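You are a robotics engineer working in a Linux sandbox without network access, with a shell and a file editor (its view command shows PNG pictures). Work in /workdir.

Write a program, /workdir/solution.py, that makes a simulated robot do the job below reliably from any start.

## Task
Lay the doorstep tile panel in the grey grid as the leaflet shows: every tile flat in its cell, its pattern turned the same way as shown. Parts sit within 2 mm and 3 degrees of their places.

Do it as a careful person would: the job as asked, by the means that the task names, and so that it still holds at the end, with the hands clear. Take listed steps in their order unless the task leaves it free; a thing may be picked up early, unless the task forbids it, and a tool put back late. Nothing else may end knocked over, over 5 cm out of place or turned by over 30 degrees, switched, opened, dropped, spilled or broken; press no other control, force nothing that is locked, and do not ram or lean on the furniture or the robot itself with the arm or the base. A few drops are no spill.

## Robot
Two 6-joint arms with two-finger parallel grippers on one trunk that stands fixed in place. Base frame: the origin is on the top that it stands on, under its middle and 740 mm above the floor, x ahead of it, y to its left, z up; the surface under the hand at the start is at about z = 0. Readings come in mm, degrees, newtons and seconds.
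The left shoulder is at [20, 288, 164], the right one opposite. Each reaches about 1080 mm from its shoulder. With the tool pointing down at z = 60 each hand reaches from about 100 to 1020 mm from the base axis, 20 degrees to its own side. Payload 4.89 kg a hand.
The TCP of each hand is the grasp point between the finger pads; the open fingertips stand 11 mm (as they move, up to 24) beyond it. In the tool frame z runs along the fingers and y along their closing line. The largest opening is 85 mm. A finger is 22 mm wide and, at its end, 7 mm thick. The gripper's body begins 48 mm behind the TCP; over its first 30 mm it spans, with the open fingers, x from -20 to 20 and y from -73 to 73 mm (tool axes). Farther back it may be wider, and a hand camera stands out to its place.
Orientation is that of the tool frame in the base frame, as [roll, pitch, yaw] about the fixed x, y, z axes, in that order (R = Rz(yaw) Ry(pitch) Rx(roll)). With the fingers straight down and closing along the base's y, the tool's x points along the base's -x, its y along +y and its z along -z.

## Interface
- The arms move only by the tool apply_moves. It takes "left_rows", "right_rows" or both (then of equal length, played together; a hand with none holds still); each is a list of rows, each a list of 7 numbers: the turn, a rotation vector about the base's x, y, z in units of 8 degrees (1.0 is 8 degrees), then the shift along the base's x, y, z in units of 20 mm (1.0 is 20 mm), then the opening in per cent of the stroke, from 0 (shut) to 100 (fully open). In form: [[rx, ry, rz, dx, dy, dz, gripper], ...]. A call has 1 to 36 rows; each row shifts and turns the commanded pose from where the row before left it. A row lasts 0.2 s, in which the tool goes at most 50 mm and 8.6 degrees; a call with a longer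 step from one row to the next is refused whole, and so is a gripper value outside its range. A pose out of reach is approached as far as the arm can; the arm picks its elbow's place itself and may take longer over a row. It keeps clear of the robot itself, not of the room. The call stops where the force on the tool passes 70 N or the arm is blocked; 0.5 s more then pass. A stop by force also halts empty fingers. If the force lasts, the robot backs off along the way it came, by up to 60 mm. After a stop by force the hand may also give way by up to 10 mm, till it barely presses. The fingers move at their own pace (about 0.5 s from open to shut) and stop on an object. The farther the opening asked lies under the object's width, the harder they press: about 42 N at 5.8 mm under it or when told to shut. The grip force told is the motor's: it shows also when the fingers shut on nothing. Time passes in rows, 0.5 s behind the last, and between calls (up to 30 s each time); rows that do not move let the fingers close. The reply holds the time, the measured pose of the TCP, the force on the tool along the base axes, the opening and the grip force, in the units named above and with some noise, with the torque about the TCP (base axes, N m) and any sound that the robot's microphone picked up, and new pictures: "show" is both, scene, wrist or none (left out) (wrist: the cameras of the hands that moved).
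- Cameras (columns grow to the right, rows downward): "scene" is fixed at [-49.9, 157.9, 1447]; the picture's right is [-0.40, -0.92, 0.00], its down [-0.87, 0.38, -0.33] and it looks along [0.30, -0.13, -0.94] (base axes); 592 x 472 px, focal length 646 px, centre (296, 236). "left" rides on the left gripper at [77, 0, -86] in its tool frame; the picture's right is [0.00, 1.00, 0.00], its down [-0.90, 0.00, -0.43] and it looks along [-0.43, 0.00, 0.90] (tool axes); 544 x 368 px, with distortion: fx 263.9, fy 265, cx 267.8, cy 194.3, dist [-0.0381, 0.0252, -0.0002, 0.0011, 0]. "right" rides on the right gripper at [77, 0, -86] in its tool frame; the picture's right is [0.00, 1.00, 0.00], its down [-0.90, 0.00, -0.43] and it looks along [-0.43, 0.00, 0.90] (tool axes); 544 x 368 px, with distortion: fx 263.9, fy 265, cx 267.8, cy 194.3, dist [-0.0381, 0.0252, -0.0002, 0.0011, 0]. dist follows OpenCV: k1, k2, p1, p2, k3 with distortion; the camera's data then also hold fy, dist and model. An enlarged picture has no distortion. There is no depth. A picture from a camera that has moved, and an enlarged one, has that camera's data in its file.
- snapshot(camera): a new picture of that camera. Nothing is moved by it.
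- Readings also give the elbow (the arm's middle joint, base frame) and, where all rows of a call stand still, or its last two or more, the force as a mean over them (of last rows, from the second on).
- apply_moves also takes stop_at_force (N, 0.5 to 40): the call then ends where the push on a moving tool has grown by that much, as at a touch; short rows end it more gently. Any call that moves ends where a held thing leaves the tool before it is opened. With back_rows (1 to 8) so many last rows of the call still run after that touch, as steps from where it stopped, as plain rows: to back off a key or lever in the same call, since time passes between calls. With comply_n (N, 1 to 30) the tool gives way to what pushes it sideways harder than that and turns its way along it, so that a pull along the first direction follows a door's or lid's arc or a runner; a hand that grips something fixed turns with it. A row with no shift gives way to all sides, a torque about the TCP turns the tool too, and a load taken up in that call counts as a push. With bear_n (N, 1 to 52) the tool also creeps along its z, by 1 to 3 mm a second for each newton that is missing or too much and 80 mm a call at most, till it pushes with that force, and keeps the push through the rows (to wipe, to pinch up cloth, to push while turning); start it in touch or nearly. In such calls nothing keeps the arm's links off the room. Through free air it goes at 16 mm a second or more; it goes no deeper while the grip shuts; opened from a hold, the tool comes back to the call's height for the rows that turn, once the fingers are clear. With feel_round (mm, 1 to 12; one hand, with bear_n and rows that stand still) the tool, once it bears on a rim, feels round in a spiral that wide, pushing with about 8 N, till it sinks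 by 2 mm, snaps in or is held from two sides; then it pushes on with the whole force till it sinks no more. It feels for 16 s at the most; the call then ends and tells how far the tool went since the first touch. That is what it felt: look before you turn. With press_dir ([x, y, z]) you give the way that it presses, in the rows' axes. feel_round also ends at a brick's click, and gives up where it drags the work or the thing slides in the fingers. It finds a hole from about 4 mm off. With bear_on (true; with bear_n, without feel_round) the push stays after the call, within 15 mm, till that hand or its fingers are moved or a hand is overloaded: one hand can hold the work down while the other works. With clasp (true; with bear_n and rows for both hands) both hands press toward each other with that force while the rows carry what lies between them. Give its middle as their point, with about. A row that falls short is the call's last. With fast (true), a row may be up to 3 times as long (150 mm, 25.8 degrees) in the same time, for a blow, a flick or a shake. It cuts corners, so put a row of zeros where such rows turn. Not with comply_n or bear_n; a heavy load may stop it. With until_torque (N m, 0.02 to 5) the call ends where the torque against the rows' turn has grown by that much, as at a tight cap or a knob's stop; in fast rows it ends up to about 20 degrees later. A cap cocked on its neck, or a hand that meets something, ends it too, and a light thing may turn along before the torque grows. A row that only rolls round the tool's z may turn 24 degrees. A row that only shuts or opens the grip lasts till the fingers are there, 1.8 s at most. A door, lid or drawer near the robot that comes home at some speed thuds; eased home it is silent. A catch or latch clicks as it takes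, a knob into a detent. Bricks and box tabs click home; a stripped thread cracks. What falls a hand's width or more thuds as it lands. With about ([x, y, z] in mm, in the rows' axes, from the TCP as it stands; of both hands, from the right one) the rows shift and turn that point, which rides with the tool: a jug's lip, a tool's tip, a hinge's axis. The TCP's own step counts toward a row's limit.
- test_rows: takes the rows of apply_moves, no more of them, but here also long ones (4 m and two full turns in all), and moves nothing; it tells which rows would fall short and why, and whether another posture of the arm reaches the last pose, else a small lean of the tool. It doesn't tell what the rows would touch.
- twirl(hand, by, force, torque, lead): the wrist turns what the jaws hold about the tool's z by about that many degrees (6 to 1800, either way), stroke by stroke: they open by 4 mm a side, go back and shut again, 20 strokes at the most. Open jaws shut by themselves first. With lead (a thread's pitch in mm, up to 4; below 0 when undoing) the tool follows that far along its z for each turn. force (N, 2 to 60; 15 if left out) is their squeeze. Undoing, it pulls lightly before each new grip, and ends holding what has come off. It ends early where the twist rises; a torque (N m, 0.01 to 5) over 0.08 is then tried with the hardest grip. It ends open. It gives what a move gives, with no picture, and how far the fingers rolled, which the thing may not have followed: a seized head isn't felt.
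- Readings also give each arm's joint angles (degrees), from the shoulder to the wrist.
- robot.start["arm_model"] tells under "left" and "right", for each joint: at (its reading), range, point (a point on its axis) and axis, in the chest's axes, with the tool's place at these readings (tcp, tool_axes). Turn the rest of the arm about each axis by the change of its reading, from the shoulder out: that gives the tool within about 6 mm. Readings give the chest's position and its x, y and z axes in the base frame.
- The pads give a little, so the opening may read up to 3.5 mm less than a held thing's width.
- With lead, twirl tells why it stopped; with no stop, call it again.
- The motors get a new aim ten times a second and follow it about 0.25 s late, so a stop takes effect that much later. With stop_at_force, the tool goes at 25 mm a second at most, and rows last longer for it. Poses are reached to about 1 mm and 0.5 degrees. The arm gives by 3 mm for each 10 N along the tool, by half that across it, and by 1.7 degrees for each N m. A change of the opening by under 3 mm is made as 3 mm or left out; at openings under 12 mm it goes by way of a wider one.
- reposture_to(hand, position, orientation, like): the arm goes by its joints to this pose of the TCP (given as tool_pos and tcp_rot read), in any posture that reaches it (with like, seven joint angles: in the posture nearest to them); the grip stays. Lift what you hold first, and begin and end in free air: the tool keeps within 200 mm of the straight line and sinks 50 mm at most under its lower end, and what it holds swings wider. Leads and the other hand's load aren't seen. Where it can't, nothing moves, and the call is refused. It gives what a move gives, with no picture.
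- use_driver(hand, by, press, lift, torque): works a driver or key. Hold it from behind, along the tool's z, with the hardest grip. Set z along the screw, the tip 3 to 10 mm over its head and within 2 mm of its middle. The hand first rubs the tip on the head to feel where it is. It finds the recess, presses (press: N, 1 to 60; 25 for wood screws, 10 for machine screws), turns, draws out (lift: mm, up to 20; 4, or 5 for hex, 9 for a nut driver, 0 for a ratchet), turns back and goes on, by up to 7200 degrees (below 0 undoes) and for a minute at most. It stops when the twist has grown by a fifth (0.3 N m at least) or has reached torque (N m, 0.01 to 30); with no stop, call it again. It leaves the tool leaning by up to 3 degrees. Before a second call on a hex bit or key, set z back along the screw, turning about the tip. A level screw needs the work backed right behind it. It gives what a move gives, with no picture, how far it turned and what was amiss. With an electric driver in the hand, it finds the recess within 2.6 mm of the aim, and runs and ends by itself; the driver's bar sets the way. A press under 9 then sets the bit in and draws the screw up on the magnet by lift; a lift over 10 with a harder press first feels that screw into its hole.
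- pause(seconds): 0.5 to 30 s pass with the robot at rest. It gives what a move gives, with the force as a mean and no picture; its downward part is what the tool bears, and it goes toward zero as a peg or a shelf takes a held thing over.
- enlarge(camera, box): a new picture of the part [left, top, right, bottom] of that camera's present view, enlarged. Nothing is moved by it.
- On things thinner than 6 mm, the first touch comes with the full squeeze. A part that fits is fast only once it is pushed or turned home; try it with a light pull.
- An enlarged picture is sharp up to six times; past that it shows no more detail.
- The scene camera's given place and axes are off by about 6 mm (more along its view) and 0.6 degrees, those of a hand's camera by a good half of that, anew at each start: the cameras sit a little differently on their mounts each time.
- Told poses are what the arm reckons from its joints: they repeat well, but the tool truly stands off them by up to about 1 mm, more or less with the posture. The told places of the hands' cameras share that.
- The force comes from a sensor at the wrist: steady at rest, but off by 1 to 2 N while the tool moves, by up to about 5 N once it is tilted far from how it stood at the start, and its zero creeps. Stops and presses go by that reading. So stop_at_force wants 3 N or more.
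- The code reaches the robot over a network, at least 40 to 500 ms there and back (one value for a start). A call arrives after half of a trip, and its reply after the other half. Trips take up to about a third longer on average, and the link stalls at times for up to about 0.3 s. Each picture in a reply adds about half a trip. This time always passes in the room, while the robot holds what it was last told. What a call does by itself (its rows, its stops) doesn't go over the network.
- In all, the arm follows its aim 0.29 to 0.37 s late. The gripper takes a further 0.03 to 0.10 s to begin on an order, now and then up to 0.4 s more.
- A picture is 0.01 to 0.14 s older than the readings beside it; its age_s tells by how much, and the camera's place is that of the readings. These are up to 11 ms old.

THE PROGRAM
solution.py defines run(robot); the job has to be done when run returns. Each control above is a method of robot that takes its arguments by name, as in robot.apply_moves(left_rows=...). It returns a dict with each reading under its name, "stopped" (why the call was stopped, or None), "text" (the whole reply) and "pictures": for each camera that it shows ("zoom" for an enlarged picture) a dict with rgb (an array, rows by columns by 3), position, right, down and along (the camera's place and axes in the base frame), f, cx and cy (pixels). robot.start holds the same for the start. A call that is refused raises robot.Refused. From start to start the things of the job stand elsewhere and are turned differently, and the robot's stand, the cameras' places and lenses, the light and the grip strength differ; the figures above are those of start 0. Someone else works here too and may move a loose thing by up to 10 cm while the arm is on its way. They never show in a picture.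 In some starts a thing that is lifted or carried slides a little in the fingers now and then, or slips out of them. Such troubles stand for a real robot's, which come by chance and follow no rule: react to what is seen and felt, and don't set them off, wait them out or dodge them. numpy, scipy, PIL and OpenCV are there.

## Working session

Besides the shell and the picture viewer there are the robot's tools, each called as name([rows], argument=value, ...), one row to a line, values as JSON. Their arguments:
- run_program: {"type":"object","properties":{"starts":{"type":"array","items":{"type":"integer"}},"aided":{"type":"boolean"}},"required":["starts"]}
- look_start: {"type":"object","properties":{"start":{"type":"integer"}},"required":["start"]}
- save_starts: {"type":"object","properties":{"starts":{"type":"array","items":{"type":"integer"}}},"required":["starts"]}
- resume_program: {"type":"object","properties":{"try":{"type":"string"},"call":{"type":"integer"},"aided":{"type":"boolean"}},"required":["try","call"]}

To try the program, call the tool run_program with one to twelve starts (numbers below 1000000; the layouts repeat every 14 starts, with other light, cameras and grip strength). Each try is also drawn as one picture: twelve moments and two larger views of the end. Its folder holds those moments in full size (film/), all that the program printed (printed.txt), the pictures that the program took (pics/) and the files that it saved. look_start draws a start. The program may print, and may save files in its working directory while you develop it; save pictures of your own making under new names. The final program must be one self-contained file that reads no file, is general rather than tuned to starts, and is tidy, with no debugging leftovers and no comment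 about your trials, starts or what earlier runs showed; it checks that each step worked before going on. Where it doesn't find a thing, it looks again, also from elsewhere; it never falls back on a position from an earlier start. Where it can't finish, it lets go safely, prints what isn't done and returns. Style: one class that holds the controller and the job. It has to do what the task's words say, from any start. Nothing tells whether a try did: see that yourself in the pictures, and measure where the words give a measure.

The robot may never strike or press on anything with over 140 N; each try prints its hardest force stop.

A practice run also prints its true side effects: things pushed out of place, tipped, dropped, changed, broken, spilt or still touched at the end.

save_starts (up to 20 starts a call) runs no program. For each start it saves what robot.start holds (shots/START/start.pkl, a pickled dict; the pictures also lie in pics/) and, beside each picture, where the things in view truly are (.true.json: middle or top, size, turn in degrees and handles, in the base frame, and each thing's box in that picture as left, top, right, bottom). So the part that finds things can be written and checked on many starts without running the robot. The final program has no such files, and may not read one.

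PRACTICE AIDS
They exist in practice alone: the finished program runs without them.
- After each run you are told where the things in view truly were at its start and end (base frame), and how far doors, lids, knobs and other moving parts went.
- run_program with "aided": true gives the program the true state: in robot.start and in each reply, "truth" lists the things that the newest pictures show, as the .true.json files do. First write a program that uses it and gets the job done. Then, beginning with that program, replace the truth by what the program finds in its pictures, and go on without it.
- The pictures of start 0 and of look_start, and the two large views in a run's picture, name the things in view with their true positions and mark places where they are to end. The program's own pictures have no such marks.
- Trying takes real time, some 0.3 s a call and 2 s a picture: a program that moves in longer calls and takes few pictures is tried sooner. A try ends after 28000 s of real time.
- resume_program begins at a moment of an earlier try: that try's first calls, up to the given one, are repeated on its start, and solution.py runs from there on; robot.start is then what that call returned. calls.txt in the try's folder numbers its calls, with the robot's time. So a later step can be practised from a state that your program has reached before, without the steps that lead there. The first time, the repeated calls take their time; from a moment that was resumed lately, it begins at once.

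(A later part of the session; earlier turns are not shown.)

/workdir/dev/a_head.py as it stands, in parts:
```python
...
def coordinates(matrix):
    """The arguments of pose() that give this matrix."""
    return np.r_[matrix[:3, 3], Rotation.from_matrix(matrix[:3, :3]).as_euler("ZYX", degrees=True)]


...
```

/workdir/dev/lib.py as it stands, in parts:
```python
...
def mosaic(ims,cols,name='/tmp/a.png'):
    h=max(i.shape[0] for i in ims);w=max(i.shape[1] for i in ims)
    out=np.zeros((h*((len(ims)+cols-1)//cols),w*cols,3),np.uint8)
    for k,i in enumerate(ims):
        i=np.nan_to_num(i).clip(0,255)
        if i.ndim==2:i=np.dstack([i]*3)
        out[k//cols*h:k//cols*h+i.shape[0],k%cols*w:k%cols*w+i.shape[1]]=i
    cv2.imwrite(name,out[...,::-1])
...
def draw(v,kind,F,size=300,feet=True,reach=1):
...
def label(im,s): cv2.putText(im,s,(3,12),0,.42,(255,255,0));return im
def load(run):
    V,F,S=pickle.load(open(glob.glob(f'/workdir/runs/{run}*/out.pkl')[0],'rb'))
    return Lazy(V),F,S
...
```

run_program(starts=[19,14,23,17], aided=true)

```text
start 19: the program ran to its end; ended at 366 s after 204 calls; force stops 0; side effects: none; picture: runs/010_start19/film.png
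truly, at the start (base frame, mm): flower tile middle [328.0, -203.0, 6.0], turned -3.0 degrees; black triangle tile middle [324.0, 248.0, 6.0], turned -132.0 degrees; black triangle tile middle [457.0, 288.0, 6.0], turned 40.0 degrees; black triangle tile middle [238.0, -245.0, 6.0], turned 71.0 degrees; black triangle tile middle [315.0, -109.0, 6.0], turned -146.0 degrees; red oblong tile middle [350.0, 499.0, 6.0], turned 82.0 degrees; green oblong tile middle [464.0, -56.0, 6.0], turned 39.0 degrees; red oblong tile middle [108.0, 91.0, 6.0], turned -13.0 degrees; green oblong tile middle [479.0, 54.0, 6.0], turned -31.0 degrees; blue fan tile middle [390.0, 294.0, 6.0], turned 83.0 degrees; blue fan tile middle [405.0, -165.0, 6.0], turned -146.0 degrees; blue fan tile middle [395.0, 218.0, 6.0], turned 161.0 degrees; sawtooth border tile middle [333.0, -355.0, 6.0], turned 94.0 degrees; sawtooth border tile middle [288.0, 362.0, 6.0], turned 78.0 degrees; leaflet middle [643.0, 23.0, 133.0], turned -89.0 degrees
truly, at the end (base frame, mm): flower tile middle [328.0, -203.0, 6.0], turned -3.0 degrees; black triangle tile middle [297.0, 17.0, 12.0], turned 180.0 degrees; black triangle tile middle [457.0, 288.0, 6.0], turned 40.0 degrees; black triangle tile middle [343.0, 17.0, 12.0], turned -90.0 degrees; black triangle tile middle [284.0, -120.0, 6.0], turned -146.0 degrees; red oblong tile middle [350.0, 499.0, 6.0], turned 82.0 degrees; green oblong tile middle [464.0, -56.0, 6.0], turned 39.0 degrees; red oblong tile middle [108.0, 91.0, 6.0], turned -13.0 degrees; green oblong tile middle [479.0, 54.0, 6.0], turned -31.0 degrees; blue fan tile middle [71.0, 187.0, 6.0], turned 80.0 degrees; blue fan tile middle [390.0, 294.0, 6.0], turned 83.0 degrees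; blue fan tile middle [405.0, -165.0, 6.0], turned -146.0 degrees; blue fan tile middle [395.0, 218.0, 6.0], turned 161.0 degrees; sawtooth border tile middle [333.0, -355.0, 6.0], turned 94.0 degrees; sawtooth border tile middle [288.0, 362.0, 6.0], turned 78.0 degrees
Not done: a triangle tile could not be laid; 2 of 15 tiles are in the grid

start 14: the program ran to its end; ended at 664 s after 352 calls; force stops 0; side effects: none; picture: runs/010_start14/film.png
truly, at the start (base frame, mm): flower tile middle [448.0, -173.0, 6.0], turned 124.0 degrees; black triangle tile middle [254.0, 168.0, 6.0], turned 3.0 degrees; black triangle tile middle [96.0, 4.0, 6.0], turned -117.0 degrees; black triangle tile middle [137.0, -128.0, 6.0], turned 13.0 degrees; red oblong tile middle [179.0, -23.0, 6.0], turned 51.0 degrees; green oblong tile middle [253.0, -217.0, 6.0], turned -29.0 degrees; red oblong tile middle [390.0, -399.0, 6.0], turned -19.0 degrees; green oblong tile middle [85.0, 286.0, 6.0], turned 36.0 degrees; blue fan tile middle [484.0, 74.0, 6.0], turned -117.0 degrees; blue fan tile middle [502.0, 360.0, 6.0], turned 3.0 degrees; blue fan tile middle [473.0, -298.0, 6.0], turned 19.0 degrees; blue fan tile middle [434.0, 224.0, 6.0], turned -170.0 degrees; sawtooth border tile middle [326.0, -317.0, 6.0], turned -91.0 degrees; sawtooth border tile middle [353.0, 225.0, 6.0], turned -14.0 degrees; leaflet middle [653.0, -28.0, 133.0], turned -90.0 degrees
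truly, at the end (base frame, mm): flower tile middle [448.0, -173.0, 6.0], turned 124.0 degrees; black triangle tile middle [342.0, -28.0, 17.0], turned -99.0 degrees; black triangle tile middle [438.0, -40.0, 6.0], turned -44.0 degrees; black triangle tile middle [297.0, -33.0, 12.0], turned -179.0 degrees; red oblong tile middle [179.0, -23.0, 6.0], turned 51.0 degrees; green oblong tile middle [253.0, -217.0, 6.0], turned -29.0 degrees; red oblong tile middle [390.0, -399.0, 6.0], turned -19.0 degrees; green oblong tile middle [85.0, 286.0, 6.0], turned 36.0 degrees; blue fan tile middle [484.0, 74.0, 6.0], turned -117.0 degrees; blue fan tile middle [502.0, 360.0, 6.0], turned 3.0 degrees; blue fan tile middle [473.0, -298.0, 6.0], turned 19.0 degrees; blue fan tile middle [434.0, 224.0, 6.0], turned -170.0 degrees; sawtooth border tile middle [326.0, -317.0, 6.0], turned -91.0 degrees; sawtooth border tile middle [353.0, 225.0, 6.0], turned -14.0 degrees
Not done: a triangle tile could not be laid; 1 of 15 tiles are in the grid

start 23: the program ran to its end; ended at 535 s after 304 calls; force stops 0; side effects: none; picture: runs/010_start23/film.png
truly, at the start (base frame, mm): flower tile middle [414.0, -208.0, 6.0], turned -43.0 degrees; black triangle tile middle [206.0, 225.0, 6.0], turned -165.0 degrees; black triangle tile middle [117.0, 51.0, 6.0], turned 125.0 degrees; black triangle tile middle [139.0, -87.0, 6.0], turned 73.0 degrees; black triangle tile middle [243.0, -352.0, 6.0], turned -101.0 degrees; red oblong tile middle [220.0, -207.0, 6.0], turned -170.0 degrees; green oblong tile middle [348.0, 338.0, 6.0], turned 180.0 degrees; blue fan tile middle [396.0, 200.0, 6.0], turned -118.0 degrees; blue fan tile middle [553.0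, 292.0, 6.0], turned 12.0 degrees; blue fan tile middle [426.0, 19.0, 6.0], turned -80.0 degrees; sawtooth border tile middle [383.0, -383.0, 6.0], turned -13.0 degrees; sawtooth border tile middle [316.0, 487.0, 6.0], turned 13.0 degrees; leaflet middle [588.0, 13.0, 133.0], turned -91.0 degrees
truly, at the end (base frame, mm): flower tile middle [270.0, 40.0, 12.0], turned -45.0 degrees; black triangle tile middle [247.0, 63.0, 12.0], turned 89.0 degrees; black triangle tile middle [293.0, 17.0, 12.0], turned -89.0 degrees; black triangle tile middle [247.0, 17.0, 12.0], turned -179.0 degrees; black triangle tile middle [293.0, 62.0, 12.0], turned -1.0 degrees; green oblong tile middle [-6.0, -245.0, 6.0], turned -86.0 degrees; red oblong tile middle [220.0, -207.0, 6.0], turned -170.0 degrees; green oblong tile middle [270.0, -23.0, 12.0], turned -180.0 degrees; blue fan tile middle [396.0, 200.0, 6.0], turned -118.0 degrees; blue fan tile middle [553.0, 292.0, 6.0], turned 12.0 degrees; blue fan tile middle [65.0, -299.0, 6.0], turned -27.0 degrees; blue fan tile middle [426.0, 19.0, 6.0], turned -80.0 degrees; sawtooth border tile middle [383.0, -383.0, 6.0], turned -13.0 degrees; sawtooth border tile middle [316.0, 487.0, 6.0], turned 13.0 degrees
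Not done: a green oblong tile could not be laid; 6 of 15 tiles are in the grid

start 17: the program ran to its end; ended at 698 s after 384 calls; force stops 0; side effects: none; picture: runs/010_start17/film.png
truly, at the start (base frame, mm): flower tile middle [405.0, -247.0, 6.0], turned 55.0 degrees; black triangle tile middle [8.0, 240.0, 6.0], turned -54.0 degrees; black triangle tile middle [187.0, -173.0, 6.0], turned -156.0 degrees; red oblong tile middle [-15.0, 122.0, 6.0], turned -63.0 degrees; green oblong tile middle [289.0, -188.0, 6.0], turned -26.0 degrees; red oblong tile middle [389.0, -371.0, 6.0], turned 18.0 degrees; green oblong tile middle [194.0, 436.0, 6.0], turned 76.0 degrees; blue fan tile middle [408.0, -24.0, 6.0], turned -79.0 degrees; blue fan tile middle [415.0, 135.0, 6.0], turned 138.0 degrees; blue fan tile middle [200.0, -349.0, 6.0], turned -36.0 degrees; blue fan tile middle [461.0, 384.0, 6.0], turned 57.0 degrees; sawtooth border tile middle [142.0, -282.0, 6.0], turned 83.0 degrees; sawtooth border tile middle [369.0, 341.0, 6.0], turned -2.0 degrees; leaflet middle [570.0, 28.0, 133.0], turned -91.0 degrees
truly, at the end (base frame, mm): flower tile middle [271.0, 40.0, 12.0], turned 45.0 degrees; black triangle tile middle [247.0, 62.0, 12.0], turned 90.0 degrees; black triangle tile middle [293.0, 17.0, 12.0], turned -90.0 degrees; black triangle tile middle [248.0, 17.0, 12.0], turned 180.0 degrees; black triangle tile middle [293.0, 63.0, 12.0], turned 0.0 degrees; red oblong tile middle [-15.0, 122.0, 6.0], turned -63.0 degrees; green oblong tile middle [270.0, -23.0, 12.0], turned 0.0 degrees; green oblong tile middle [194.0, 436.0, 6.0], turned 76.0 degrees; blue fan tile middle [408.0, -24.0, 6.0], turned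 -79.0 degrees; blue fan tile middle [415.0, 135.0, 6.0], turned 138.0 degrees; blue fan tile middle [200.0, -349.0, 6.0], turned -36.0 degrees; blue fan tile middle [461.0, 384.0, 6.0], turned 57.0 degrees; sawtooth border tile middle [142.0, -282.0, 6.0], turned 83.0 degrees; sawtooth border tile middle [369.0, 341.0, 6.0], turned -2.0 degrees
Not done: a green oblong tile could not be laid; 6 of 15 tiles are in the grid
```

```bash
cd /workdir/dev; cat > v.sh <<'E'
# usage: v.sh run from to [grep -v pattern]
awk -v a=$2 -v b=$3 '$1>=a && $1<=b' /workdir/runs/$1*/log.txt | grep -vE "${4:-look v| fit |touch_down (left|right)|settle (left|right)|let_go|sight_grid|measure_held (left|right)}" | sed -E 's/ +/ /g; s/\[ /[/g; s/ \]/]/g; s/\. /.0 /g; s/\([0-9]+s\)//; s/(\.[0-9])[0-9]/\1/g; s/\.0\b//g; s/(kind|pose)=//g; s/ w [0-9.]+ \[[^]]*\]//' | cut -c1-${W:-170}
E
sh v.sh 010_start19 1 204 "look v| fit |touch_down (left|right)|settle|let_go|sight_grid|measure_held|examine (left|right)" | head -120
```

```text
 9 14.1 find_leaflet view
 9 14.1 = find_leaflet True [430.2 1 404.7 0.1 -4.8 0.1] 
 9 14.1 find_grid left [360, 110]
 12 17.4 = find_grid True [414 109.4 346.2 -0 20.1 -0.3] 
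 12 17.4 calibrate left 240
 24 34.3 feel_frame left [319.8 39.4 9.9 89.6 -0 0]
 27 42.2 = touch_down 11.5 [236.7 40 21.9 179.3 0 -0.1] 
 28 43.8 = feel_frame 11.5 [236.4 40.6 61.7 179.3 0 -0.2] 
 28 43.8 = calibrate True [236.4 40.6 61.7 179.3 0 -0.2] 
 28 43.8 survey left [360, 110] 450 [triangle, flower, green oblong, red oblong]
 32 47 = examine {green oblong [478.2 52.6 11.3 148.5 -0.1 -0]} [305.8 109.8 345.4 -179.6 19.8 0.4] 
 33 47 = examine {red oblong [352.3 502 10 81.8 -0.2 -0]} [305.8 109.8 345.4 -179.6 19.8 0.4] 
 34 47 = examine {green oblong [462 -56.9 11.8 38.6 -0 0.1]} [305.8 109.8 345.4 -179.6 19.8 0.4] 
 35 47 = examine None [305.8 109.8 345.4 -179.6 19.8 0.4] 
 36 47 = examine {triangle [458.5 300.5 11.6 -5.6 0 -0]} [305.8 109.8 345.4 -179.6 19.8 0.4] 
 37 47 = examine {red oblong [105.1 92.6 9.4 166.9 -0.1 -0.1]} [305.8 109.8 345.4 -179.6 19.8 0.4] 
 38 47 = examine None [305.8 109.8 345.4 -179.6 19.8 0.4] 
 39 47 = examine {triangle [310.5 -121.4 11.1 169 -0 -0]} [305.8 109.8 345.4 -179.6 19.8 0.4] 
 40 47 = examine {sawtooth [289.5 362.3 13.1 -11.9 0.1 -0.3]} [305.8 109.8 345.4 -179.6 19.8 0.4] 
 41 47 = examine {fan [395.7 218.1 11.5 160.7 -0 -0.]} [305.8 109.8 345.4 -179.6 19.8 0.4] 
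 42 47 = examine {fan [402.5 -166.1 11 -146.1 -0 -0]} [305.8 109.8 345.4 -179.6 19.8 0.4] 
 43 47 = examine {flower [324.9 -202.9 11.4 -3.6 0 0]} [305.8 109.8 345.4 -179.6 19.8 0.4] 
 44 47 = examine {fan [390.2 293.7 11.9 82.3 0 0]} [305.8 109.8 345.4 -179.6 19.8 0.4] 
 45 47 = examine {fan [69.7 189.5 12.1 79.8 -0 -0]} [305.8 109.8 345.4 -179.6 19.8 0.4] 
 46 47 = examine None [305.8 109.8 345.4 -179.6 19.8 0.4] 
 47 47 = examine None [305.8 109.8 345.4 -179.6 19.8 0.4] 
 48 47 = examine None [305.8 109.8 345.4 -179.6 19.8 0.4] 
 48 47 = survey None [305.8 109.8 345.4 -179.6 19.8 0.4] 
 48 47 survey left [420, 420] 450 [triangle, flower, green oblong, red oblong]
 52 67.1 = examine None [372.9 393.7 346.6 -150.3 19.9 -0.2] 
 53 67.1 = examine {sawtooth [287.5 363.2 12.7 -11.9 0.1 0.1]} [372.9 393.7 346.6 -150.3 19.9 -0.2] 
 54 67.1 = examine None [372.9 393.7 346.6 -150.3 19.9 -0.2] 
 55 67.1 = examine None [372.9 393.7 346.6 -150.3 19.9 -0.2] 
 55 67.1 = survey None [372.9 393.7 346.6 -150.3 19.9 -0.2] 
 55 67.1 survey left [170, 540] 450 [triangle, flower, green oblong, red oblong]
 59 81.3 = examine None [216.3 512.9 346.3 -30.2 20.2 -0.3] 
 59 81.3 = survey None [216.3 512.9 346.3 -30.2 20.2 -0.3] 
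 59 81.3 survey left [100, 180] 450 [triangle, flower, green oblong, red oblong]
 63 88 = examine {triangle [324 233.4 11.1 -177.7 -0 0]} [126.9 133.4 346.2 -59.8 20.1 0.1] 
 64 88 = examine None [126.9 133.4 346.2 -59.8 20.1 0.1] 
 65 88 = examine None [126.9 133.4 346.2 -59.8 20.1 0.1] 
 66 88 = examine None [126.9 133.4 346.2 -59.8 20.1 0.1] 
 67 88 = examine None [126.9 133.4 346.2 -59.8 20.1 0.1] 
 68 88 = examine None [126.9 133.4 346.2 -59.8 20.1 0.1] 
 68 88 = survey None [126.9 133.4 346.2 -59.8 20.1 0.1] 
 68 88 calibrate right 240
 82 116.9 feel_frame right [320.1 38.9 11.3 90 -0.1 -0]
 85 124.8 = touch_down 12.2 [237 39.1 22.6 179.7 0.1 -0.1] 
 86 126.5 = feel_frame 12.2 [237.2 38.7 62.8 179.7 0.1 -0.2] 
 86 126.5 = calibrate True [237.2 38.7 62.8 179.7 0.1 -0.2] 
 86 126.5 survey right [360, -110] 450 [triangle, flower, green oblong, red oblong]
 90 129.9 = examine None [305.2 -110.2 346.1 -179.9 19.8 0.2] 
 91 129.9 = examine {sawtooth [333.2 -356.2 13.3 4.1 0 -0.1]} [305.2 -110.2 346.1 -179.9 19.8 0.2] 
 92 129.9 = examine None [305.2 -110.2 346.1 -179.9 19.8 0.2] 
 93 129.9 = examine None [305.2 -110.2 346.1 -179.9 19.8 0.2] 
 94 129.9 = examine None [305.2 -110.2 346.1 -179.9 19.8 0.2] 
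 95 129.9 = examine None [305.2 -110.2 346.1 -179.9 19.8 0.2] 
 96 129.9 = examine None [305.2 -110.2 346.1 -179.9 19.8 0.2] 
 96 129.9 = survey None [305.2 -110.2 346.1 -179.9 19.8 0.2] 
 96 129.9 survey right [420, -420] 450 [triangle, flower, green oblong, red oblong]
 100 147 = examine {triangle [230.1 -235.3 12 25.7 0 -0]} [372.9 -392.9 345.7 150.2 20 0.3] 
 101 147 = examine None [372.9 -392.9 345.7 150.2 20 0.3] 
 101 147 = survey None [372.9 -392.9 345.7 150.2 20 0.3] 
 101 147 survey right [170, -540] 450 [triangle, flower, green oblong, red oblong]
 105 156.2 = examine {sawtooth [332.4 -354.6 12.2 4.1 -0.1 -0.1]} [217.9 -512.4 346 29.6 19.8 -0.2] 
 105 156.2 = survey None [217.9 -512.4 346 29.6 19.8 -0.2] 
 105 156.2 survey right [100, -180] 450 [triangle, flower, green oblong, red oblong]
 109 163.8 = examine None [126.9 -132.6 345.3 60.2 20.3 -0.3] 
 110 163.8 = examine None [126.9 -132.6 345.3 60.2 20.3 -0.3] 
 110 163.8 = survey None [126.9 -132.6 345.3 60.2 20.3 -0.3] 
 110 163.8 = prepare True 
 110 163.8 lay triangle [-31.2 31.2 7 45 0 0.]
 110 163.8 pick {triangle [324 233.4 11.1 -177.7 -0 0]} [-31.2 31.2 7 45 0 0.] {hand=right way=[right, 0, 0] tool=[324 233.4 21.4 -177.7 -0 0] direct=True effort=1342.2}
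 113 171.7 = examine {triangle [323.6 236.1 10.6 -176.9 0 0]} [323.8 232.9 86.2 -177.9 -0.1 0.2] 
 115 178.1 = touch_down 1.3 [323.7 236.7 23.8 -176.6 0.3 0.1] 
 118 183.3 = pick {hand=right way=[right, 0, 0] tool=[323.6 236.1 20.9 -176.9 0 0] direct=True effort=640} [323.5 235.8 59.2 -177 0 -0.2] 
 118 183.3 insert right [-31.2 31.2 7 45 0 0.]
 127 196.6 = insert True [288.3 9.1 39.1 135.1 0 -0.2] 
 129 200.6 bed_in right triangle [-31.2 31.2 7 45 0 0.]
 131 200.6 = bed_in True [287.8 8.9 103.9 135.1 0 -0.2] 
 131 200.6 = lay True 
 131 200.6 lay triangle [-31.2 -31.2 7 135 0 0.]
 131 200.6 pick {triangle [458.5 300.5 11.6 -5.6 0 -0]} [-31.2 -31.2 7 135 0 0.] {hand=right way=[right, 180, 0] tool=[458.5 300.5 21.9 174.3 -0 0] direct=True effort=127
 134 204.5 = examine {triangle [456.5 299.8 8.9 -5.5 -0 0]} [458.7 301 87.1 174.4 0.1 -0.1] 
 134 204.5 = pick None [458.7 301 87.1 174.4 0.1 -0.1] 
 134 204.5 pick {triangle [230.1 -235.3 12 25.7 0 -0]} [-31.2 -31.2 7 135 0 0.] {hand=right way=[right, 0, 15] tool=[228.9 -235.9 24.4 25.7 15 -0] direct=False effort=346
 137 210.3 = examine {triangle [232.6 -234.9 11.2 25.6 0 0.]} [243.5 -229.2 87.4 25.6 14.7 0.1] 
 139 214.8 = touch_down 0.2 [231.6 -235.5 24.8 25.6 15.3 -0.2] 
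 143 222.2 = pick {hand=right way=[right, 0, 15] tool=[231.4 -235.5 23.6 25.6 15 0] direct=False effort=2573.7} [231.5 -235.8 54.9 25.5 14.8 -0.4] 
 143 222.2 stage right [-31.2 -31.2 7 135 0 0.]
 145 224.2 put_down right
 146 227.2 = touch_down 1.5 [268.7 -260.8 27.5 25.5 14.8 -0.4] 
 148 231.1 = put_down [269.9 -260 12.3 25.6 0 0.] [278.8 -255.4 91.8 25.5 14.8 -0.4] 
 148 231.1 = stage None [278.8 -255.4 91.8 25.5 14.8 -0.4] 
 148 231.1 pick {triangle [270 -260 12 25.6 0 0.]} [-31.2 -31.2 7 135 0 0.] {hand=right way=[right, 180, 0] tool=[270 -260 22.3 -154.4 0 0.] direct=True effort=1121.2}
 151 237.4 = examine {triangle [270.2 -260.3 12.3 25.6 0 0.]} [269.8 -260 86.7 -154.4 -0.2 0.4] 
 153 243.6 = touch_down 0.4 [270.5 -259.9 22.8 -154.3 0.3 0.] 
 156 248.8 = pick {hand=right way=[right, 180, 0] tool=[270.2 -260.3 22.6 -154.3 -0 -0.] direct=True effort=749} [270.2 -260.9 60.2 -154.4 -0.2 -0.1] 
 156 248.8 insert right [-31.2 -31.2 7 135 0 0.]
 166 267.3 = insert True [352.6 9.3 38.9 45.2 -0.5 0.1] 
 168 271.3 bed_in right triangle [-31.2 -31.2 7 135 0 0.]
 170 271.3 rub right [345 2.2 58.7 45 0 0.] [4.9 6.5 -0.]
 174 278.9 = touch_down None [345.7 2.6 54.4 45 -0.1 0.2] 
 176 282.9 = rub None [345.7 2.5 119.3 45 -0.1 0.2] 
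 178 282.9 = bed_in True [345.7 2.5 119.3 45 -0.1 0.2] 
 178 282.9 = lay True 
 178 282.9 lay triangle [31.2 -31.2 7 -135 0 0.]
 178 282.9 drag {triangle [310.5 -121.4 11.1 169 -0 -0]} [31.2 -31.2 7 -135 0 0.]
 183 293.6 = examine {triangle [312.9 -120.9 11.2 169.3 -0 0.]} [311 -116.5 100.7 0 0.2 0.] 
 183 293.6 rub left [311.3 -117.1 35.2 0 0 0.] [-23.1 -6.2 0.]
 187 299.9 = touch_down 11.4 [311.6 -117.5 35.6 0 0.2 -0.] 
 190 306.2 = rub 11.1 [288.2 -123.4 97.3 -0 -0.1 0.] 
 191 306.2 = examine {triangle [298.5 -126.2 10 168.7 -0 0]} [288.2 -123.4 97.3 -0 -0.1 0.] 
 191 306.2 = drag None 
 191 306.2 drag {triangle [456.5 299.8 8.9 -5.5 -0 0]} [31.2 -31.2 7 -135 0 0.]
 191 306.2 = drag None 
 191 306.2 drag {triangle [456.5 299.8 8.9 -5.5 -0 0]} [31.2 -31.2 7 -135 0 0.]
 191 306.2 = drag None 
 191 306.2 drag {triangle [298.5 -126.2 10 168.7 -0 0]} [31.2 -31.2 7 -135 0 0.]
 194 317.9 = examine {triangle [298.9 -126.3 9.7 168.6 -0 0.]} [299.5 -121.8 99.7 -0 -0.1 0.] 
```

```bash
cd /workdir/dev; sh v.sh 010_start19 156 178 "look v|settle (left|right)|touch_down (left|right)|let_go|= sight|sight_grid (l|r)|measure_held" | cut -c1-130; echo; W=130 sh v.sh 010_start14 105 352 "look v| fit |touch_down (left|right)|settle|let_go|sight_grid|measure_held (l|r)|examine (left|right)|= survey|put_down| insert (l|r)|bed_in (l|r)|= examine None" | sed 's/{hand=[a-z]* way=//; s/ tool=.*//' | head -100
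```

```text
 156 248.8 = pick {hand=right way=[right, 180, 0] tool=[270.2 -260.3 22.6 -154.3 -0 -0.] direct=True effort=749} [270.2 -260.9 60.
 156 248.8 insert right [-31.2 -31.2 7 135 0 0.]
 159 255.3 fit grid #489 sup 0.9 shown 0.5 [320.1 38.4 12.3 90 -0.3 0] d [-0.5 -0 0.1 0 -0.2 0.1]
 160 255.3 fit triangle #490 sup 0.9 shown 0.6 [351.8 6.7 39.7 -134.7 0.3 -0.2] d [1.7 0.5 -0 0 0 -0]
 163 259.7 fit grid #491 sup 0.8 shown 0.4 [320.2 38.3 12.4 90 -0.3 0] d [-0.6 -0 0.3 0 -0.2 0.1]
 164 259.7 fit triangle #492 sup 0.8 shown 0.6 [351.8 6.8 26.6 -134.5 0.2 -0.2] d [0 -0 -0 0.1 0 -0]
 164 259.7 fit triangle #493 sup 0.8 shown 0.7 [346.4 -0.5 36 -135 0.3 0] d [9 1.3 9.4 -0.2 0.1 0.2]
 165 262.5 = settle None [352.5 9 47.1 45.2 -0.5 0.1] 
 166 267.3 = insert True [352.6 9.3 38.9 45.2 -0.5 0.1] 
 168 271.3 bed_in right triangle [-31.2 -31.2 7 135 0 0.]
 169 271.3 fit grid #494 sup 0.9 shown 0.6 [320.2 38.5 12.3 90 -0.2 0.1] d [-0.5 -0 0.1 0 -0.1 0.2]
 170 271.3 fit triangle #495 sup 0.7 shown 1 [351.4 7 19 -134.6 0.1 -0.3] d [0.2 0 -0 0.2 -0 -0.]
 170 271.3 fit triangle #496 sup 0.9 shown 1 [346.5 0.7 34.2 -133 -2.8 -8.9] d [8 0.9 15.2 1.8 -2.9 -8.6]
 170 271.3 rub right [345 2.2 58.7 45 0 0.] [4.9 6.5 -0.]
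 174 278.9 = touch_down None [345.7 2.6 54.4 45 -0.1 0.2] 
 176 282.9 = rub None [345.7 2.5 119.3 45 -0.1 0.2] 
 177 282.9 fit grid #497 sup 0.9 shown 0.7 [320 38.6 12.6 90 -0.2 0.1] d [-0.3 0 0.4 0 -0.1 0.2]
 178 282.9 fit triangle #498 sup 0.8 shown 1 [351.3 7.2 19.3 -134.7 0 -0.3] d [0.1 -0 -0 0.2 -0 -0.]
 178 282.9 = bed_in True [345.7 2.5 119.3 45 -0.1 0.2] 
 178 282.9 = lay True 
 178 282.9 lay triangle [31.2 -31.2 7 -135 0 0.]
 178 282.9 drag {triangle [310.5 -121.4 11.1 169 -0 -0]} [31.2 -31.2 7 -135 0 0.]

 105 185.4 survey right [360, -110] 450 [triangle] 0.2
 111 197.8 = examine {triangle [117.1 -273.6 10.6 111.1 -0 -0.1]} [412 -111.2 346.3 -0.2 19.9 -0.1] 
 116 197.8 = prepare True 
 116 197.8 lay triangle [-31.2 31.2 7 45 0 0.]
 116 197.8 pick {triangle [146.7 -117.6 12.7 -31.4 -0 -0]} [-31.2 31.2 7 45 0 0.] [right, 0, 0]
 119 215.4 = examine {triangle [143.8 -117 11.8 -31 0 0]} [147.1 -117.5 88 -31.1 0.1 -0.2] 
 121 220.7 = touch_down 0 [144.5 -117.1 22.4 -31.1 -0.2 0.] 
 124 226.4 = pick [right, 0, 0]
 128 232.6 = measure_held True [290.5 -41.2 59.5 135.7 0.1 0.2] 
 132 238.1 = measure_held True [288.8 -41.6 46.4 135.6 -0.4 0.3] 
 133 244.7 = insert True [288.8 -41.4 37.9 135.6 -0.3 0.3] 
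 137 249 = bed_in True [288.8 -41.3 101.5 135.6 -0.3 0.3] 
 137 249 = lay True 
 137 249 lay triangle [-31.2 -31.2 7 135 0 0.]
 137 249 pick {triangle [261 176.8 12 -41.9 0 0.]} [-31.2 -31.2 7 135 0 0.] [left, 0, 0]
 142 261.3 = examine {triangle [262.5 176.6 11.4 -41.3 0 0]} [260.3 176.5 87.2 -42.2 -0.2 0.1] 
 144 268.3 = touch_down 0.2 [262.8 176.3 22.6 -41.6 0.1 -0.] 
 150 280.6 = pick None [262.2 176.6 97 -41.1 0.1 0.] 
 150 280.6 survey left [262.5 176.6 12.2] 260 [triangle] 0
 157 283.1 survey right [262.5 176.6 12.2] 340 [triangle] 0.2
 163 300.3 = examine {triangle [269.1 250 11.1 -37.8 -0 -0]} [261.8 126.1 235.8 -89.9 19.7 -0.2] 
 169 300.3 pick {triangle [269.1 250 11.1 -37.8 -0 -0]} [-31.2 -31.2 7 135 0 0.] [left, 0, 0]
 174 319.7 = examine {triangle [269.9 247.5 11.4 -37.6 -0 -0]} [269.1 249.5 85.9 -37.9 0 0.] 
 176 325.1 = touch_down 0.1 [270.3 247.5 22.5 -37.4 0.1 0.] 
 179 330.9 = pick [left, 0, 0]
 181 330.9 STOP stopped in row 15 (left hand): the held thing left the tool; the commanded pose is now the measured one
 181 334.9 = insert False [352.6 -40.8 59.3 -134.7 0.3 -0.3] 
 185 339.2 = bed_in False [352.5 -40.5 124.1 -134.6 0.3 -0.2] 
 185 339.2 survey right [351.8 -40.8 39.4] 260 [triangle] 0
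 191 351.5 = examine {triangle [350.6 -36.8 17.8 -143.4 -8 -15.5]} [375.7 -82.8 155 -60 19.9 -0.1] 
 192 351.5 = examine {triangle [349.7 -39.4 38.5 -146 24.5 7.9]} [375.7 -82.8 155 -60 19.9 -0.1] 
 192 351.5 pick {triangle [349.7 -39.4 38.5 -146 24.5 7.9]} [-31.2 -31.2 7 135 0 0.] [right, 180, 0]
 195 359.9 = pick None [318.3 -47.9 106.1 33.8 -24.3 -7.9] 
 195 359.9 drag {triangle [350.6 -36.8 17.8 -143.4 -8 -15.5]} [-31.2 -31.2 7 135 0 0.]
 195 359.9 = drag None 
 195 359.9 drag {triangle [350.6 -36.8 17.8 -143.4 -8 -15.5]} [-31.2 -31.2 7 135 0 0.]
 195 359.9 = drag None 
 195 359.9 pick {triangle [101 -8.8 12.6 -161.5 -0 0.]} [-31.2 -31.2 7 135 0 0.] [right, 180, 30]
 198 365.7 = pick None [135.4 2.7 82.6 18.4 30 -0.2] 
 198 365.7 survey right [101 -8.8 12.6] 260 [triangle] 0
 202 372.9 = examine {triangle [99.2 -6.4 11.1 -162 0 0]} [99 -2.9 161.8 120.2 5.1 0.1] 
 204 372.9 pick {triangle [117.1 -273.6 10.6 111.1 -0 -0.1]} [-31.2 -31.2 7 135 0 0.] [right, 0, 30]
 207 383.5 = examine {triangle [116.4 -272 9.4 111.1 -0 0.]} [103.6 -240 78.9 110.8 29.6 -0.1] 
 207 383.5 = pick None [103.6 -240 78.9 110.8 29.6 -0.1] 
 207 383.5 drag {triangle [350.6 -36.8 17.8 -143.4 -8 -15.5]} [-31.2 -31.2 7 135 0 0.]
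 207 383.5 = drag None 
 207 383.5 pick {triangle [99.2 -6.4 11.1 -162 0 0]} [-31.2 -31.2 7 135 0 0.] [right, 180, 45]
 210 389.3 = pick None [150.9 9.3 68.3 18.1 45.2 -0.] 
 210 389.3 survey right [99.2 -6.4 11.1] 260 [triangle] 0
 214 397.1 = examine {triangle [99.3 -6.5 10.9 -161.9 0 0]} [92.8 -3.1 162.2 150.1 4.9 0.2] 
 214 397.1 pick {triangle [99.3 -6.5 10.9 -161.9 0 0]} [-31.2 -31.2 7 135 0 0.] [right, 0, -30]
 217 403.1 = examine {triangle [98.7 -6.6 10.5 -161.1 0 0]} [133.4 4.8 79.8 -161.9 -29.9 -0.1] 
 219 408.1 = touch_down 0.2 [101.8 -5.6 25 -161.3 -30.1 0.1] 
 226 422.7 = pick [right, 0, -30]
 226 422.7 stage right [-31.2 -31.2 7 135 0 0.]
 229 428.8 = touch_down 1 [153.3 41.5 27.2 -161.4 -30.1 0.1] 
 231 433 = stage None [174.9 49 86 -161.4 -30.1 0.2] 
 231 433 pick {triangle [150 40 12 -161.2 0 0.]} [-31.2 -31.2 7 135 0 0.] [right, 0, 0]
 234 435.9 = examine {triangle [150.7 40.7 11 -162.1 0 0]} [149.7 40.1 87.7 -160.9 0.4 0.1] 
 236 441.1 = touch_down 0.1 [151 40 22.6 -162 -0.2 -0.] 
 239 446.9 = pick [right, 0, 0]
 244 458.1 = measure_held True [352.3 -38.6 59.3 -134.4 0.2 -0.2] 
 247 464.8 = insert False [351.6 -40.7 69.4 -135.3 0 0.1] 
 247 464.8 stage right [-31.2 -31.2 7 135 0 0.]
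 250 470.9 = touch_down 9.7 [450.3 -41 33.6 -90.5 0.4 0.] 
 252 475.1 = stage None [450.1 -41.2 98.9 -90.5 0.4 0.1] 
 252 475.1 pick {triangle [450 -40 12 -89.5 0 0.]} [-31.2 -31.2 7 135 0 0.] [right, 0, 0]
 255 477.4 = examine {triangle [452.6 -39.1 11.9 -89 0 0]} [450.4 -39.9 87.3 -89.4 -0.1 0.2] 
 257 483.1 = touch_down -0 [453 -38.7 22.3 -88.9 0.4 0.] 
 260 489 = pick [right, 0, 0]
 264 492.1 = measure_held True [352.3 -40.5 60.2 -134.7 -0.3 0.1] 
 267 498.6 = insert False [352.4 -39.5 69.3 -135.1 0.3 -0.1] 
 267 498.6 stage right [-31.2 -31.2 7 135 0 0.]
 270 505.1 = touch_down 7.7 [450.4 -39.9 31.7 -90 -0.2 0.4] 
 272 509.4 = stage None [449.7 -39.2 97.2 -90 -0.2 0.4] 
 272 509.4 pick {triangle [450 -40 12 -89.7 0 0.]} [-31.2 -31.2 7 135 0 0.] [right, 180, 0]
 275 516.1 = examine {triangle [451.9 -39.8 11.1 -89.6 -0 0]} [450.4 -39 87.5 90.5 -0.4 -0.3] 
 277 521.6 = touch_down -0 [452 -39.3 22.4 90.4 0.2 0.1] 
 280 527.5 = pick [right, 180, 0]
 284 530.6 = measure_held True [351.4 -40.2 60.2 45.4 0 -0.1] 
 287 537.1 = insert False [351.4 -40.4 68.6 45.4 -0.7 0.1] 
 287 537.1 stage right [-31.2 -31.2 7 135 0 0.]
 290 543.8 = touch_down 7.4 [449.7 -40.2 31.4 90.4 -0.3 -0.2] 
 292 548.1 = stage None [449.5 -40.4 96.8 90.3 -0.3 -0.2] 
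 292 548.1 pick {triangle [450 -40 12 -89.5 0 0.]} [-31.2 -31.2 7 135 0 0.] [left, 180, 0]
 297 558.6 = examine {triangle [449.8 -40.6 10.7 -89 -0 0]} [449.2 -40 87.1 90.4 0 0.] 
 299 563.9 = touch_down 0.2 [450.2 -41.1 22.5 90.9 0 0.] 
 302 569.9 = pick [left, 180, 0]
 306 572.9 = measure_held True [352.6 -41.6 60.1 45.9 -0.1 0.1] 
 309 579.5 = insert False [351.3 -40.4 69.3 45.4 -0.3 -0.2] 
 309 579.5 stage left [-31.2 -31.2 7 135 0 0.]
 312 586.1 = touch_down 7.8 [449.8 -38.7 31.7 90.5 0.1 -0.] 
 314 590.4 = stage None [450 -39 96.7 90.5 0.1 -0.] 
 314 590.4 pick {triangle [450 -40 12 -89.7 0 0.]} [-31.2 -31.2 7 135 0 0.] [left, 0, 0]
 317 597 = examine {triangle [450.5 -40.4 10.9 -88.8 0 0]} [449.5 -38.8 86.8 -89.8 0.1 -0.1] 
 319 602.2 = touch_down 0.3 [451.6 -41 22.9 -88.8 -0.2 0.3] 
 325 614.6 = pick [left, 0, 0]
 329 617.7 = measure_held True [352.1 -41 60.2 -134.4 0.1 0.3] 
 332 624.3 = insert False [351.3 -42 69.8 -133.8 0.2 0.2] 
 332 624.3 stage left [-31.2 -31.2 7 135 0 0.]
```

```bash
cd /workdir/dev; grep -E "^ *(197|198|209|210) " ../runs/010_start14/log.txt | grep -E "look|fit" | cut -c1-140 | awk 'NR<=5 || /look/' ; cat > /tmp/x.py <<'E'
exec(open('/workdir/dev/lib.py').read())
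import re
ims=[]
V,F,S=load('010_start19')
for i in (490,492,495,498):
    vs,kind,st,P,sup,cams=F[i];v=V[vs[0]];ims.append(label(draw(v,kind,P,400,feet=i<495,reach=1.5),f'#{i} {sup:.2f}'))
V,F,S=load('010_start14')
L=open('/workdir/runs/010_start14/log.txt').read().split('\n')
for n in (198,210,191,184):
    for l in L:
        m=re.match(r' *(\d+) .* look v(\d+)',l)
        if m and int(m[1])==n: ims.append(label(cv2.resize(V[int(m[2])].image,(400,270)).astype(np.uint8),l[:5]+m[2]))
mosaic(ims,4)
E
python3 /tmp/x.py
```

```text
 198  365.7     look v84
 198  365.7     fit triangle #549 sup 0.69 shown 1.00 [  99.97   -7.21   12.4  -162.11   -0.      0.  ] d [ 2.   -0.04 -0.27 -2.76 -0.    0.
 198  365.7     fit triangle #550 sup 0.69 shown 1.00 [  99.97   -7.21   12.41 -162.1    -0.06    0.  ] d [ 0.46 -1.92 -0.27 -0.56 -0.    0.
 198  365.7     fit triangle #551 sup 0.69 shown 1.00 [  99.97   -7.21   12.4  -162.11   -0.      0.  ] d [ 1.78  0.05 -0.27 -2.76 -0.    0.
 198  365.7     fit triangle #552 sup 0.69 shown 1.00 [  99.97   -7.21   12.41 -162.1    -0.06    0.  ] d [ 0.24 -1.84 -0.27 -0.56 -0.    0.
 210  389.3     look v90
```

View /tmp/a.png

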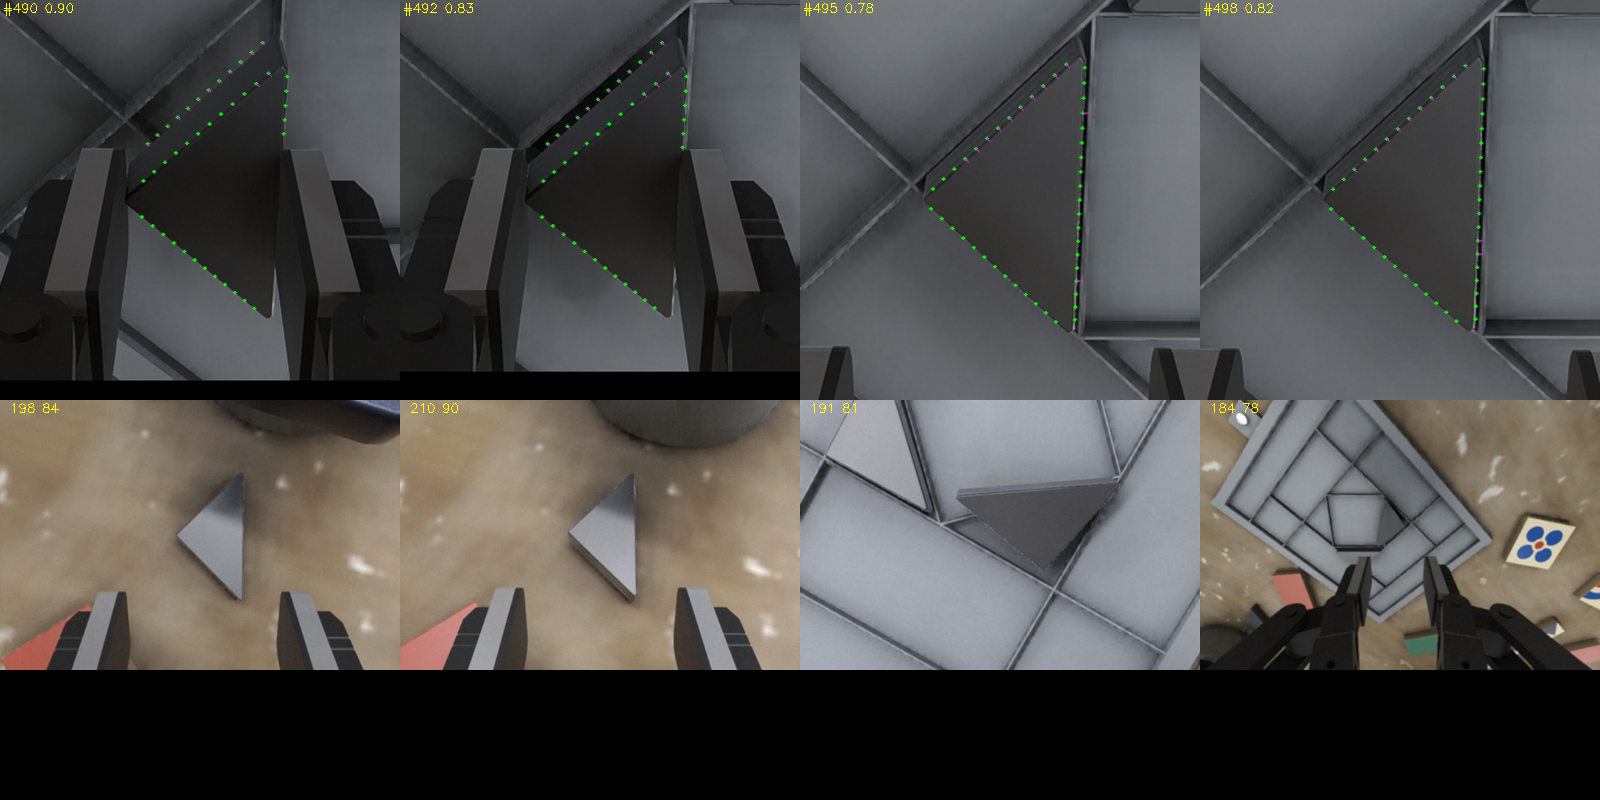

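```bash
cd /workdir/dev; X="look v| fit |touch_down (left|right)|settle|let_go|sight_grid|measure_held|examine (left|right)|= survey|put_down| insert (l|r)|bed_in (l|r)|= lay|= stage|= touch"; n=$(grep -n "lay green" ../runs/010_start23/log.txt | tail -1 | awk '{print $2}'); W=140 sh v.sh 010_start23 $n 400 "$X" | sed 's/{hand=[a-z]* way=//; s/ tool=.*//' | uniq | head -30; echo;  n=$(grep -n "lay green" ../runs/010_start17/log.txt | tail -1 | awk '{print $2}'); W=140 sh v.sh 010_start17 $n 400 "$X" | sed 's/{hand=[a-z]* way=//; s/ tool=.*//' | uniq| head -30; cat > /tmp/x.py <<'E'
exec(open('/workdir/dev/lib.py').read())
for r in ('010_start23','010_start17'):
    V,F,S=load(r);print(S['base'],[(t.kind,coordinates(t.pose)[:4].round().tolist()) for t in S['loose']])
L=pickle.load(open('/tmp/layouts.pkl','rb'))
print(type(L),[ (len(L[k]),min(x['centre'][0] for x in L[k])) for k in range(14)])
E
python3 /tmp/x.py
```

```text
 302 498.8 = bed_in True [267 -25.2 106.9 0.3 -2.2 0.1] 
 302 498.8 lay green oblong [63 -0 7 -90 0 0.]
 302 498.8 drag {green oblong [-6.8 -245 9.4 93.9 0 -0.2]} [63 -0 7 -90 0 0.]
 302 498.8 = drag None 
 302 498.8 drag {green oblong [-6.8 -245 9.4 93.9 0 -0.2]} [63 -0 7 -90 0 0.]
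 302 498.8 = drag None 
 302 498.8 drag {green oblong [-6.8 -245 9.4 93.9 0 -0.2]} [63 -0 7 -90 0 0.]
 302 498.8 = drag None 
 302 498.8 drag {green oblong [-6.8 -245 9.4 93.9 0 -0.2]} [63 -0 7 -90 0 0.]
 302 498.8 = drag None 
 302 498.8 drag {green oblong [-6.8 -245 9.4 93.9 0 -0.2]} [63 -0 7 -90 0 0.]
 302 498.8 = drag None 
 302 498.8 drag {green oblong [-6.8 -245 9.4 93.9 0 -0.2]} [63 -0 7 -90 0 0.]
 302 498.8 = drag None 
 302 498.8 drag {green oblong [-6.8 -245 9.4 93.9 0 -0.2]} [63 -0 7 -90 0 0.]
 302 498.8 = drag None 
 302 498.8 drag {green oblong [-6.8 -245 9.4 93.9 0 -0.2]} [63 -0 7 -90 0 0.]
 302 498.8 = drag None 
 302 498.8 drag {green oblong [-6.8 -245 9.4 93.9 0 -0.2]} [63 -0 7 -90 0 0.]
 302 498.8 = drag None 
 302 498.8 drag {green oblong [-6.8 -245 9.4 93.9 0 -0.2]} [63 -0 7 -90 0 0.]
 302 498.8 = drag None 
 302 498.8 drag {green oblong [-6.8 -245 9.4 93.9 0 -0.2]} [63 -0 7 -90 0 0.]
 302 498.8 = drag None 
 302 498.8 drag {green oblong [-6.8 -245 9.4 93.9 0 -0.2]} [63 -0 7 -90 0 0.]
 302 498.8 = drag None 
 302 498.8 drag {green oblong [-6.8 -245 9.4 93.9 0 -0.2]} [63 -0 7 -90 0 0.]
 302 498.8 = drag None 
 302 498.8 drag {green oblong [-6.8 -245 9.4 93.9 0 -0.2]} [63 -0 7 -90 0 0.]
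 302 498.8 = drag None 

 382 683.3 = bed_in True [268.9 -22.8 106.2 0 0.3 -0.7] 
 382 683.3 lay green oblong [63 -0 7 -90 0 0.]
 382 683.3 drag {green oblong [210.8 443.4 44.9 76.8 1.7 -9.3]} [63 -0 7 -90 0 0.]
 382 683.3 = drag None 
 382 683.3 drag {green oblong [210.8 443.4 44.9 76.8 1.7 -9.3]} [63 -0 7 -90 0 0.]
 382 683.3 = drag None 
 382 683.3 drag {green oblong [210.8 443.4 44.9 76.8 1.7 -9.3]} [63 -0 7 -90 0 0.]
 382 683.3 = drag None 
 382 683.3 drag {green oblong [210.8 443.4 44.9 76.8 1.7 -9.3]} [63 -0 7 -90 0 0.]
 382 683.3 = drag None 
 382 683.3 drag {green oblong [191.9 437.5 12.8 75.7 0 -0]} [63 -0 7 -90 0 0.]
 382 683.3 = drag None 
 382 683.3 drag {green oblong [210.8 443.4 44.9 76.8 1.7 -9.3]} [63 -0 7 -90 0 0.]
 382 683.3 = drag None 
 382 683.3 drag {green oblong [191.9 437.5 12.8 75.7 0 -0]} [63 -0 7 -90 0 0.]
 382 683.3 = drag None 
 382 683.3 drag {green oblong [210.8 443.4 44.9 76.8 1.7 -9.3]} [63 -0 7 -90 0 0.]
 382 683.3 = drag None 
 382 683.3 drag {green oblong [191.9 437.5 12.8 75.7 0 -0]} [63 -0 7 -90 0 0.]
 382 683.3 = drag None 
 382 683.3 drag {green oblong [210.8 443.4 44.9 76.8 1.7 -9.3]} [63 -0 7 -90 0 0.]
 382 683.3 = drag None 
 382 683.3 drag {green oblong [191.9 437.5 12.8 75.7 0 -0]} [63 -0 7 -90 0 0.]
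 382 683.3 = drag None 
 382 683.3 drag {green oblong [210.8 443.4 44.9 76.8 1.7 -9.3]} [63 -0 7 -90 0 0.]
 382 683.3 = drag None 
 382 683.3 drag {green oblong [191.9 437.5 12.8 75.7 0 -0]} [63 -0 7 -90 0 0.]
 382 683.3 = drag None 
 382 683.3 drag {green oblong [210.8 443.4 44.9 76.8 1.7 -9.3]} [63 -0 7 -90 0 0.]
 382 683.3 = drag None 
{'left': array([ 60.27, 419.98, 164.1 ]), 'right': array([  59.93, -420.02,  164.1 ])} [('fan', [554.0, 293.0, 12.0, 12.0]), ('fan', [426.0, 19.0, 11.0, -80.0]), ('fan', [397.0, 200.0, 12.0, -118.0]), ('sawtooth', [316.0, 488.0, 12.0, -77.0]), ('red oblong', [64.0, 294.0, 11.0, 120.0]), ('red oblong', [220.0, -207.0, 9.0, 10.0]), ('sawtooth', [385.0, -382.0, 12.0, -102.0]), ('green oblong', [-7.0, -245.0, 9.0, 94.0]), ('fan', [65.0, -299.0, 11.0, -27.0])]
{'left': array([ 60.27, 420.08, 163.9 ]), 'right': array([  59.93, -419.92,  163.9 ])} [('fan', [406.0, -23.0, 11.0, -80.0]), ('fan', [415.0, 137.0, 11.0, 138.0]), ('red oblong', [-17.0, 127.0, 10.0, 117.0]), ('fan', [460.0, 385.0, 11.0, 56.0]), ('sawtooth', [368.0, 343.0, 12.0, -93.0]), ('green oblong', [211.0, 443.0, 45.0, 77.0]), ('green oblong', [192.0, 438.0, 13.0, 76.0]), ('red oblong', [389.0, -372.0, 13.0, 19.0]), ('fan', [197.0, -351.0, 11.0, -35.0]), ('sawtooth', [142.0, -282.0, 12.0, -7.0])]
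<class 'dict'> [(16, 85), (16, 136.0), (16, 31.0), (16, -15.0), (16, 109.0), (16, 71.0), (16, 114.0), (16, 127.0), (16, 71.0), (16, -6.0), (16, 84.0), (16, 116.0), (16, -13.0), (16, 45.0)]
```

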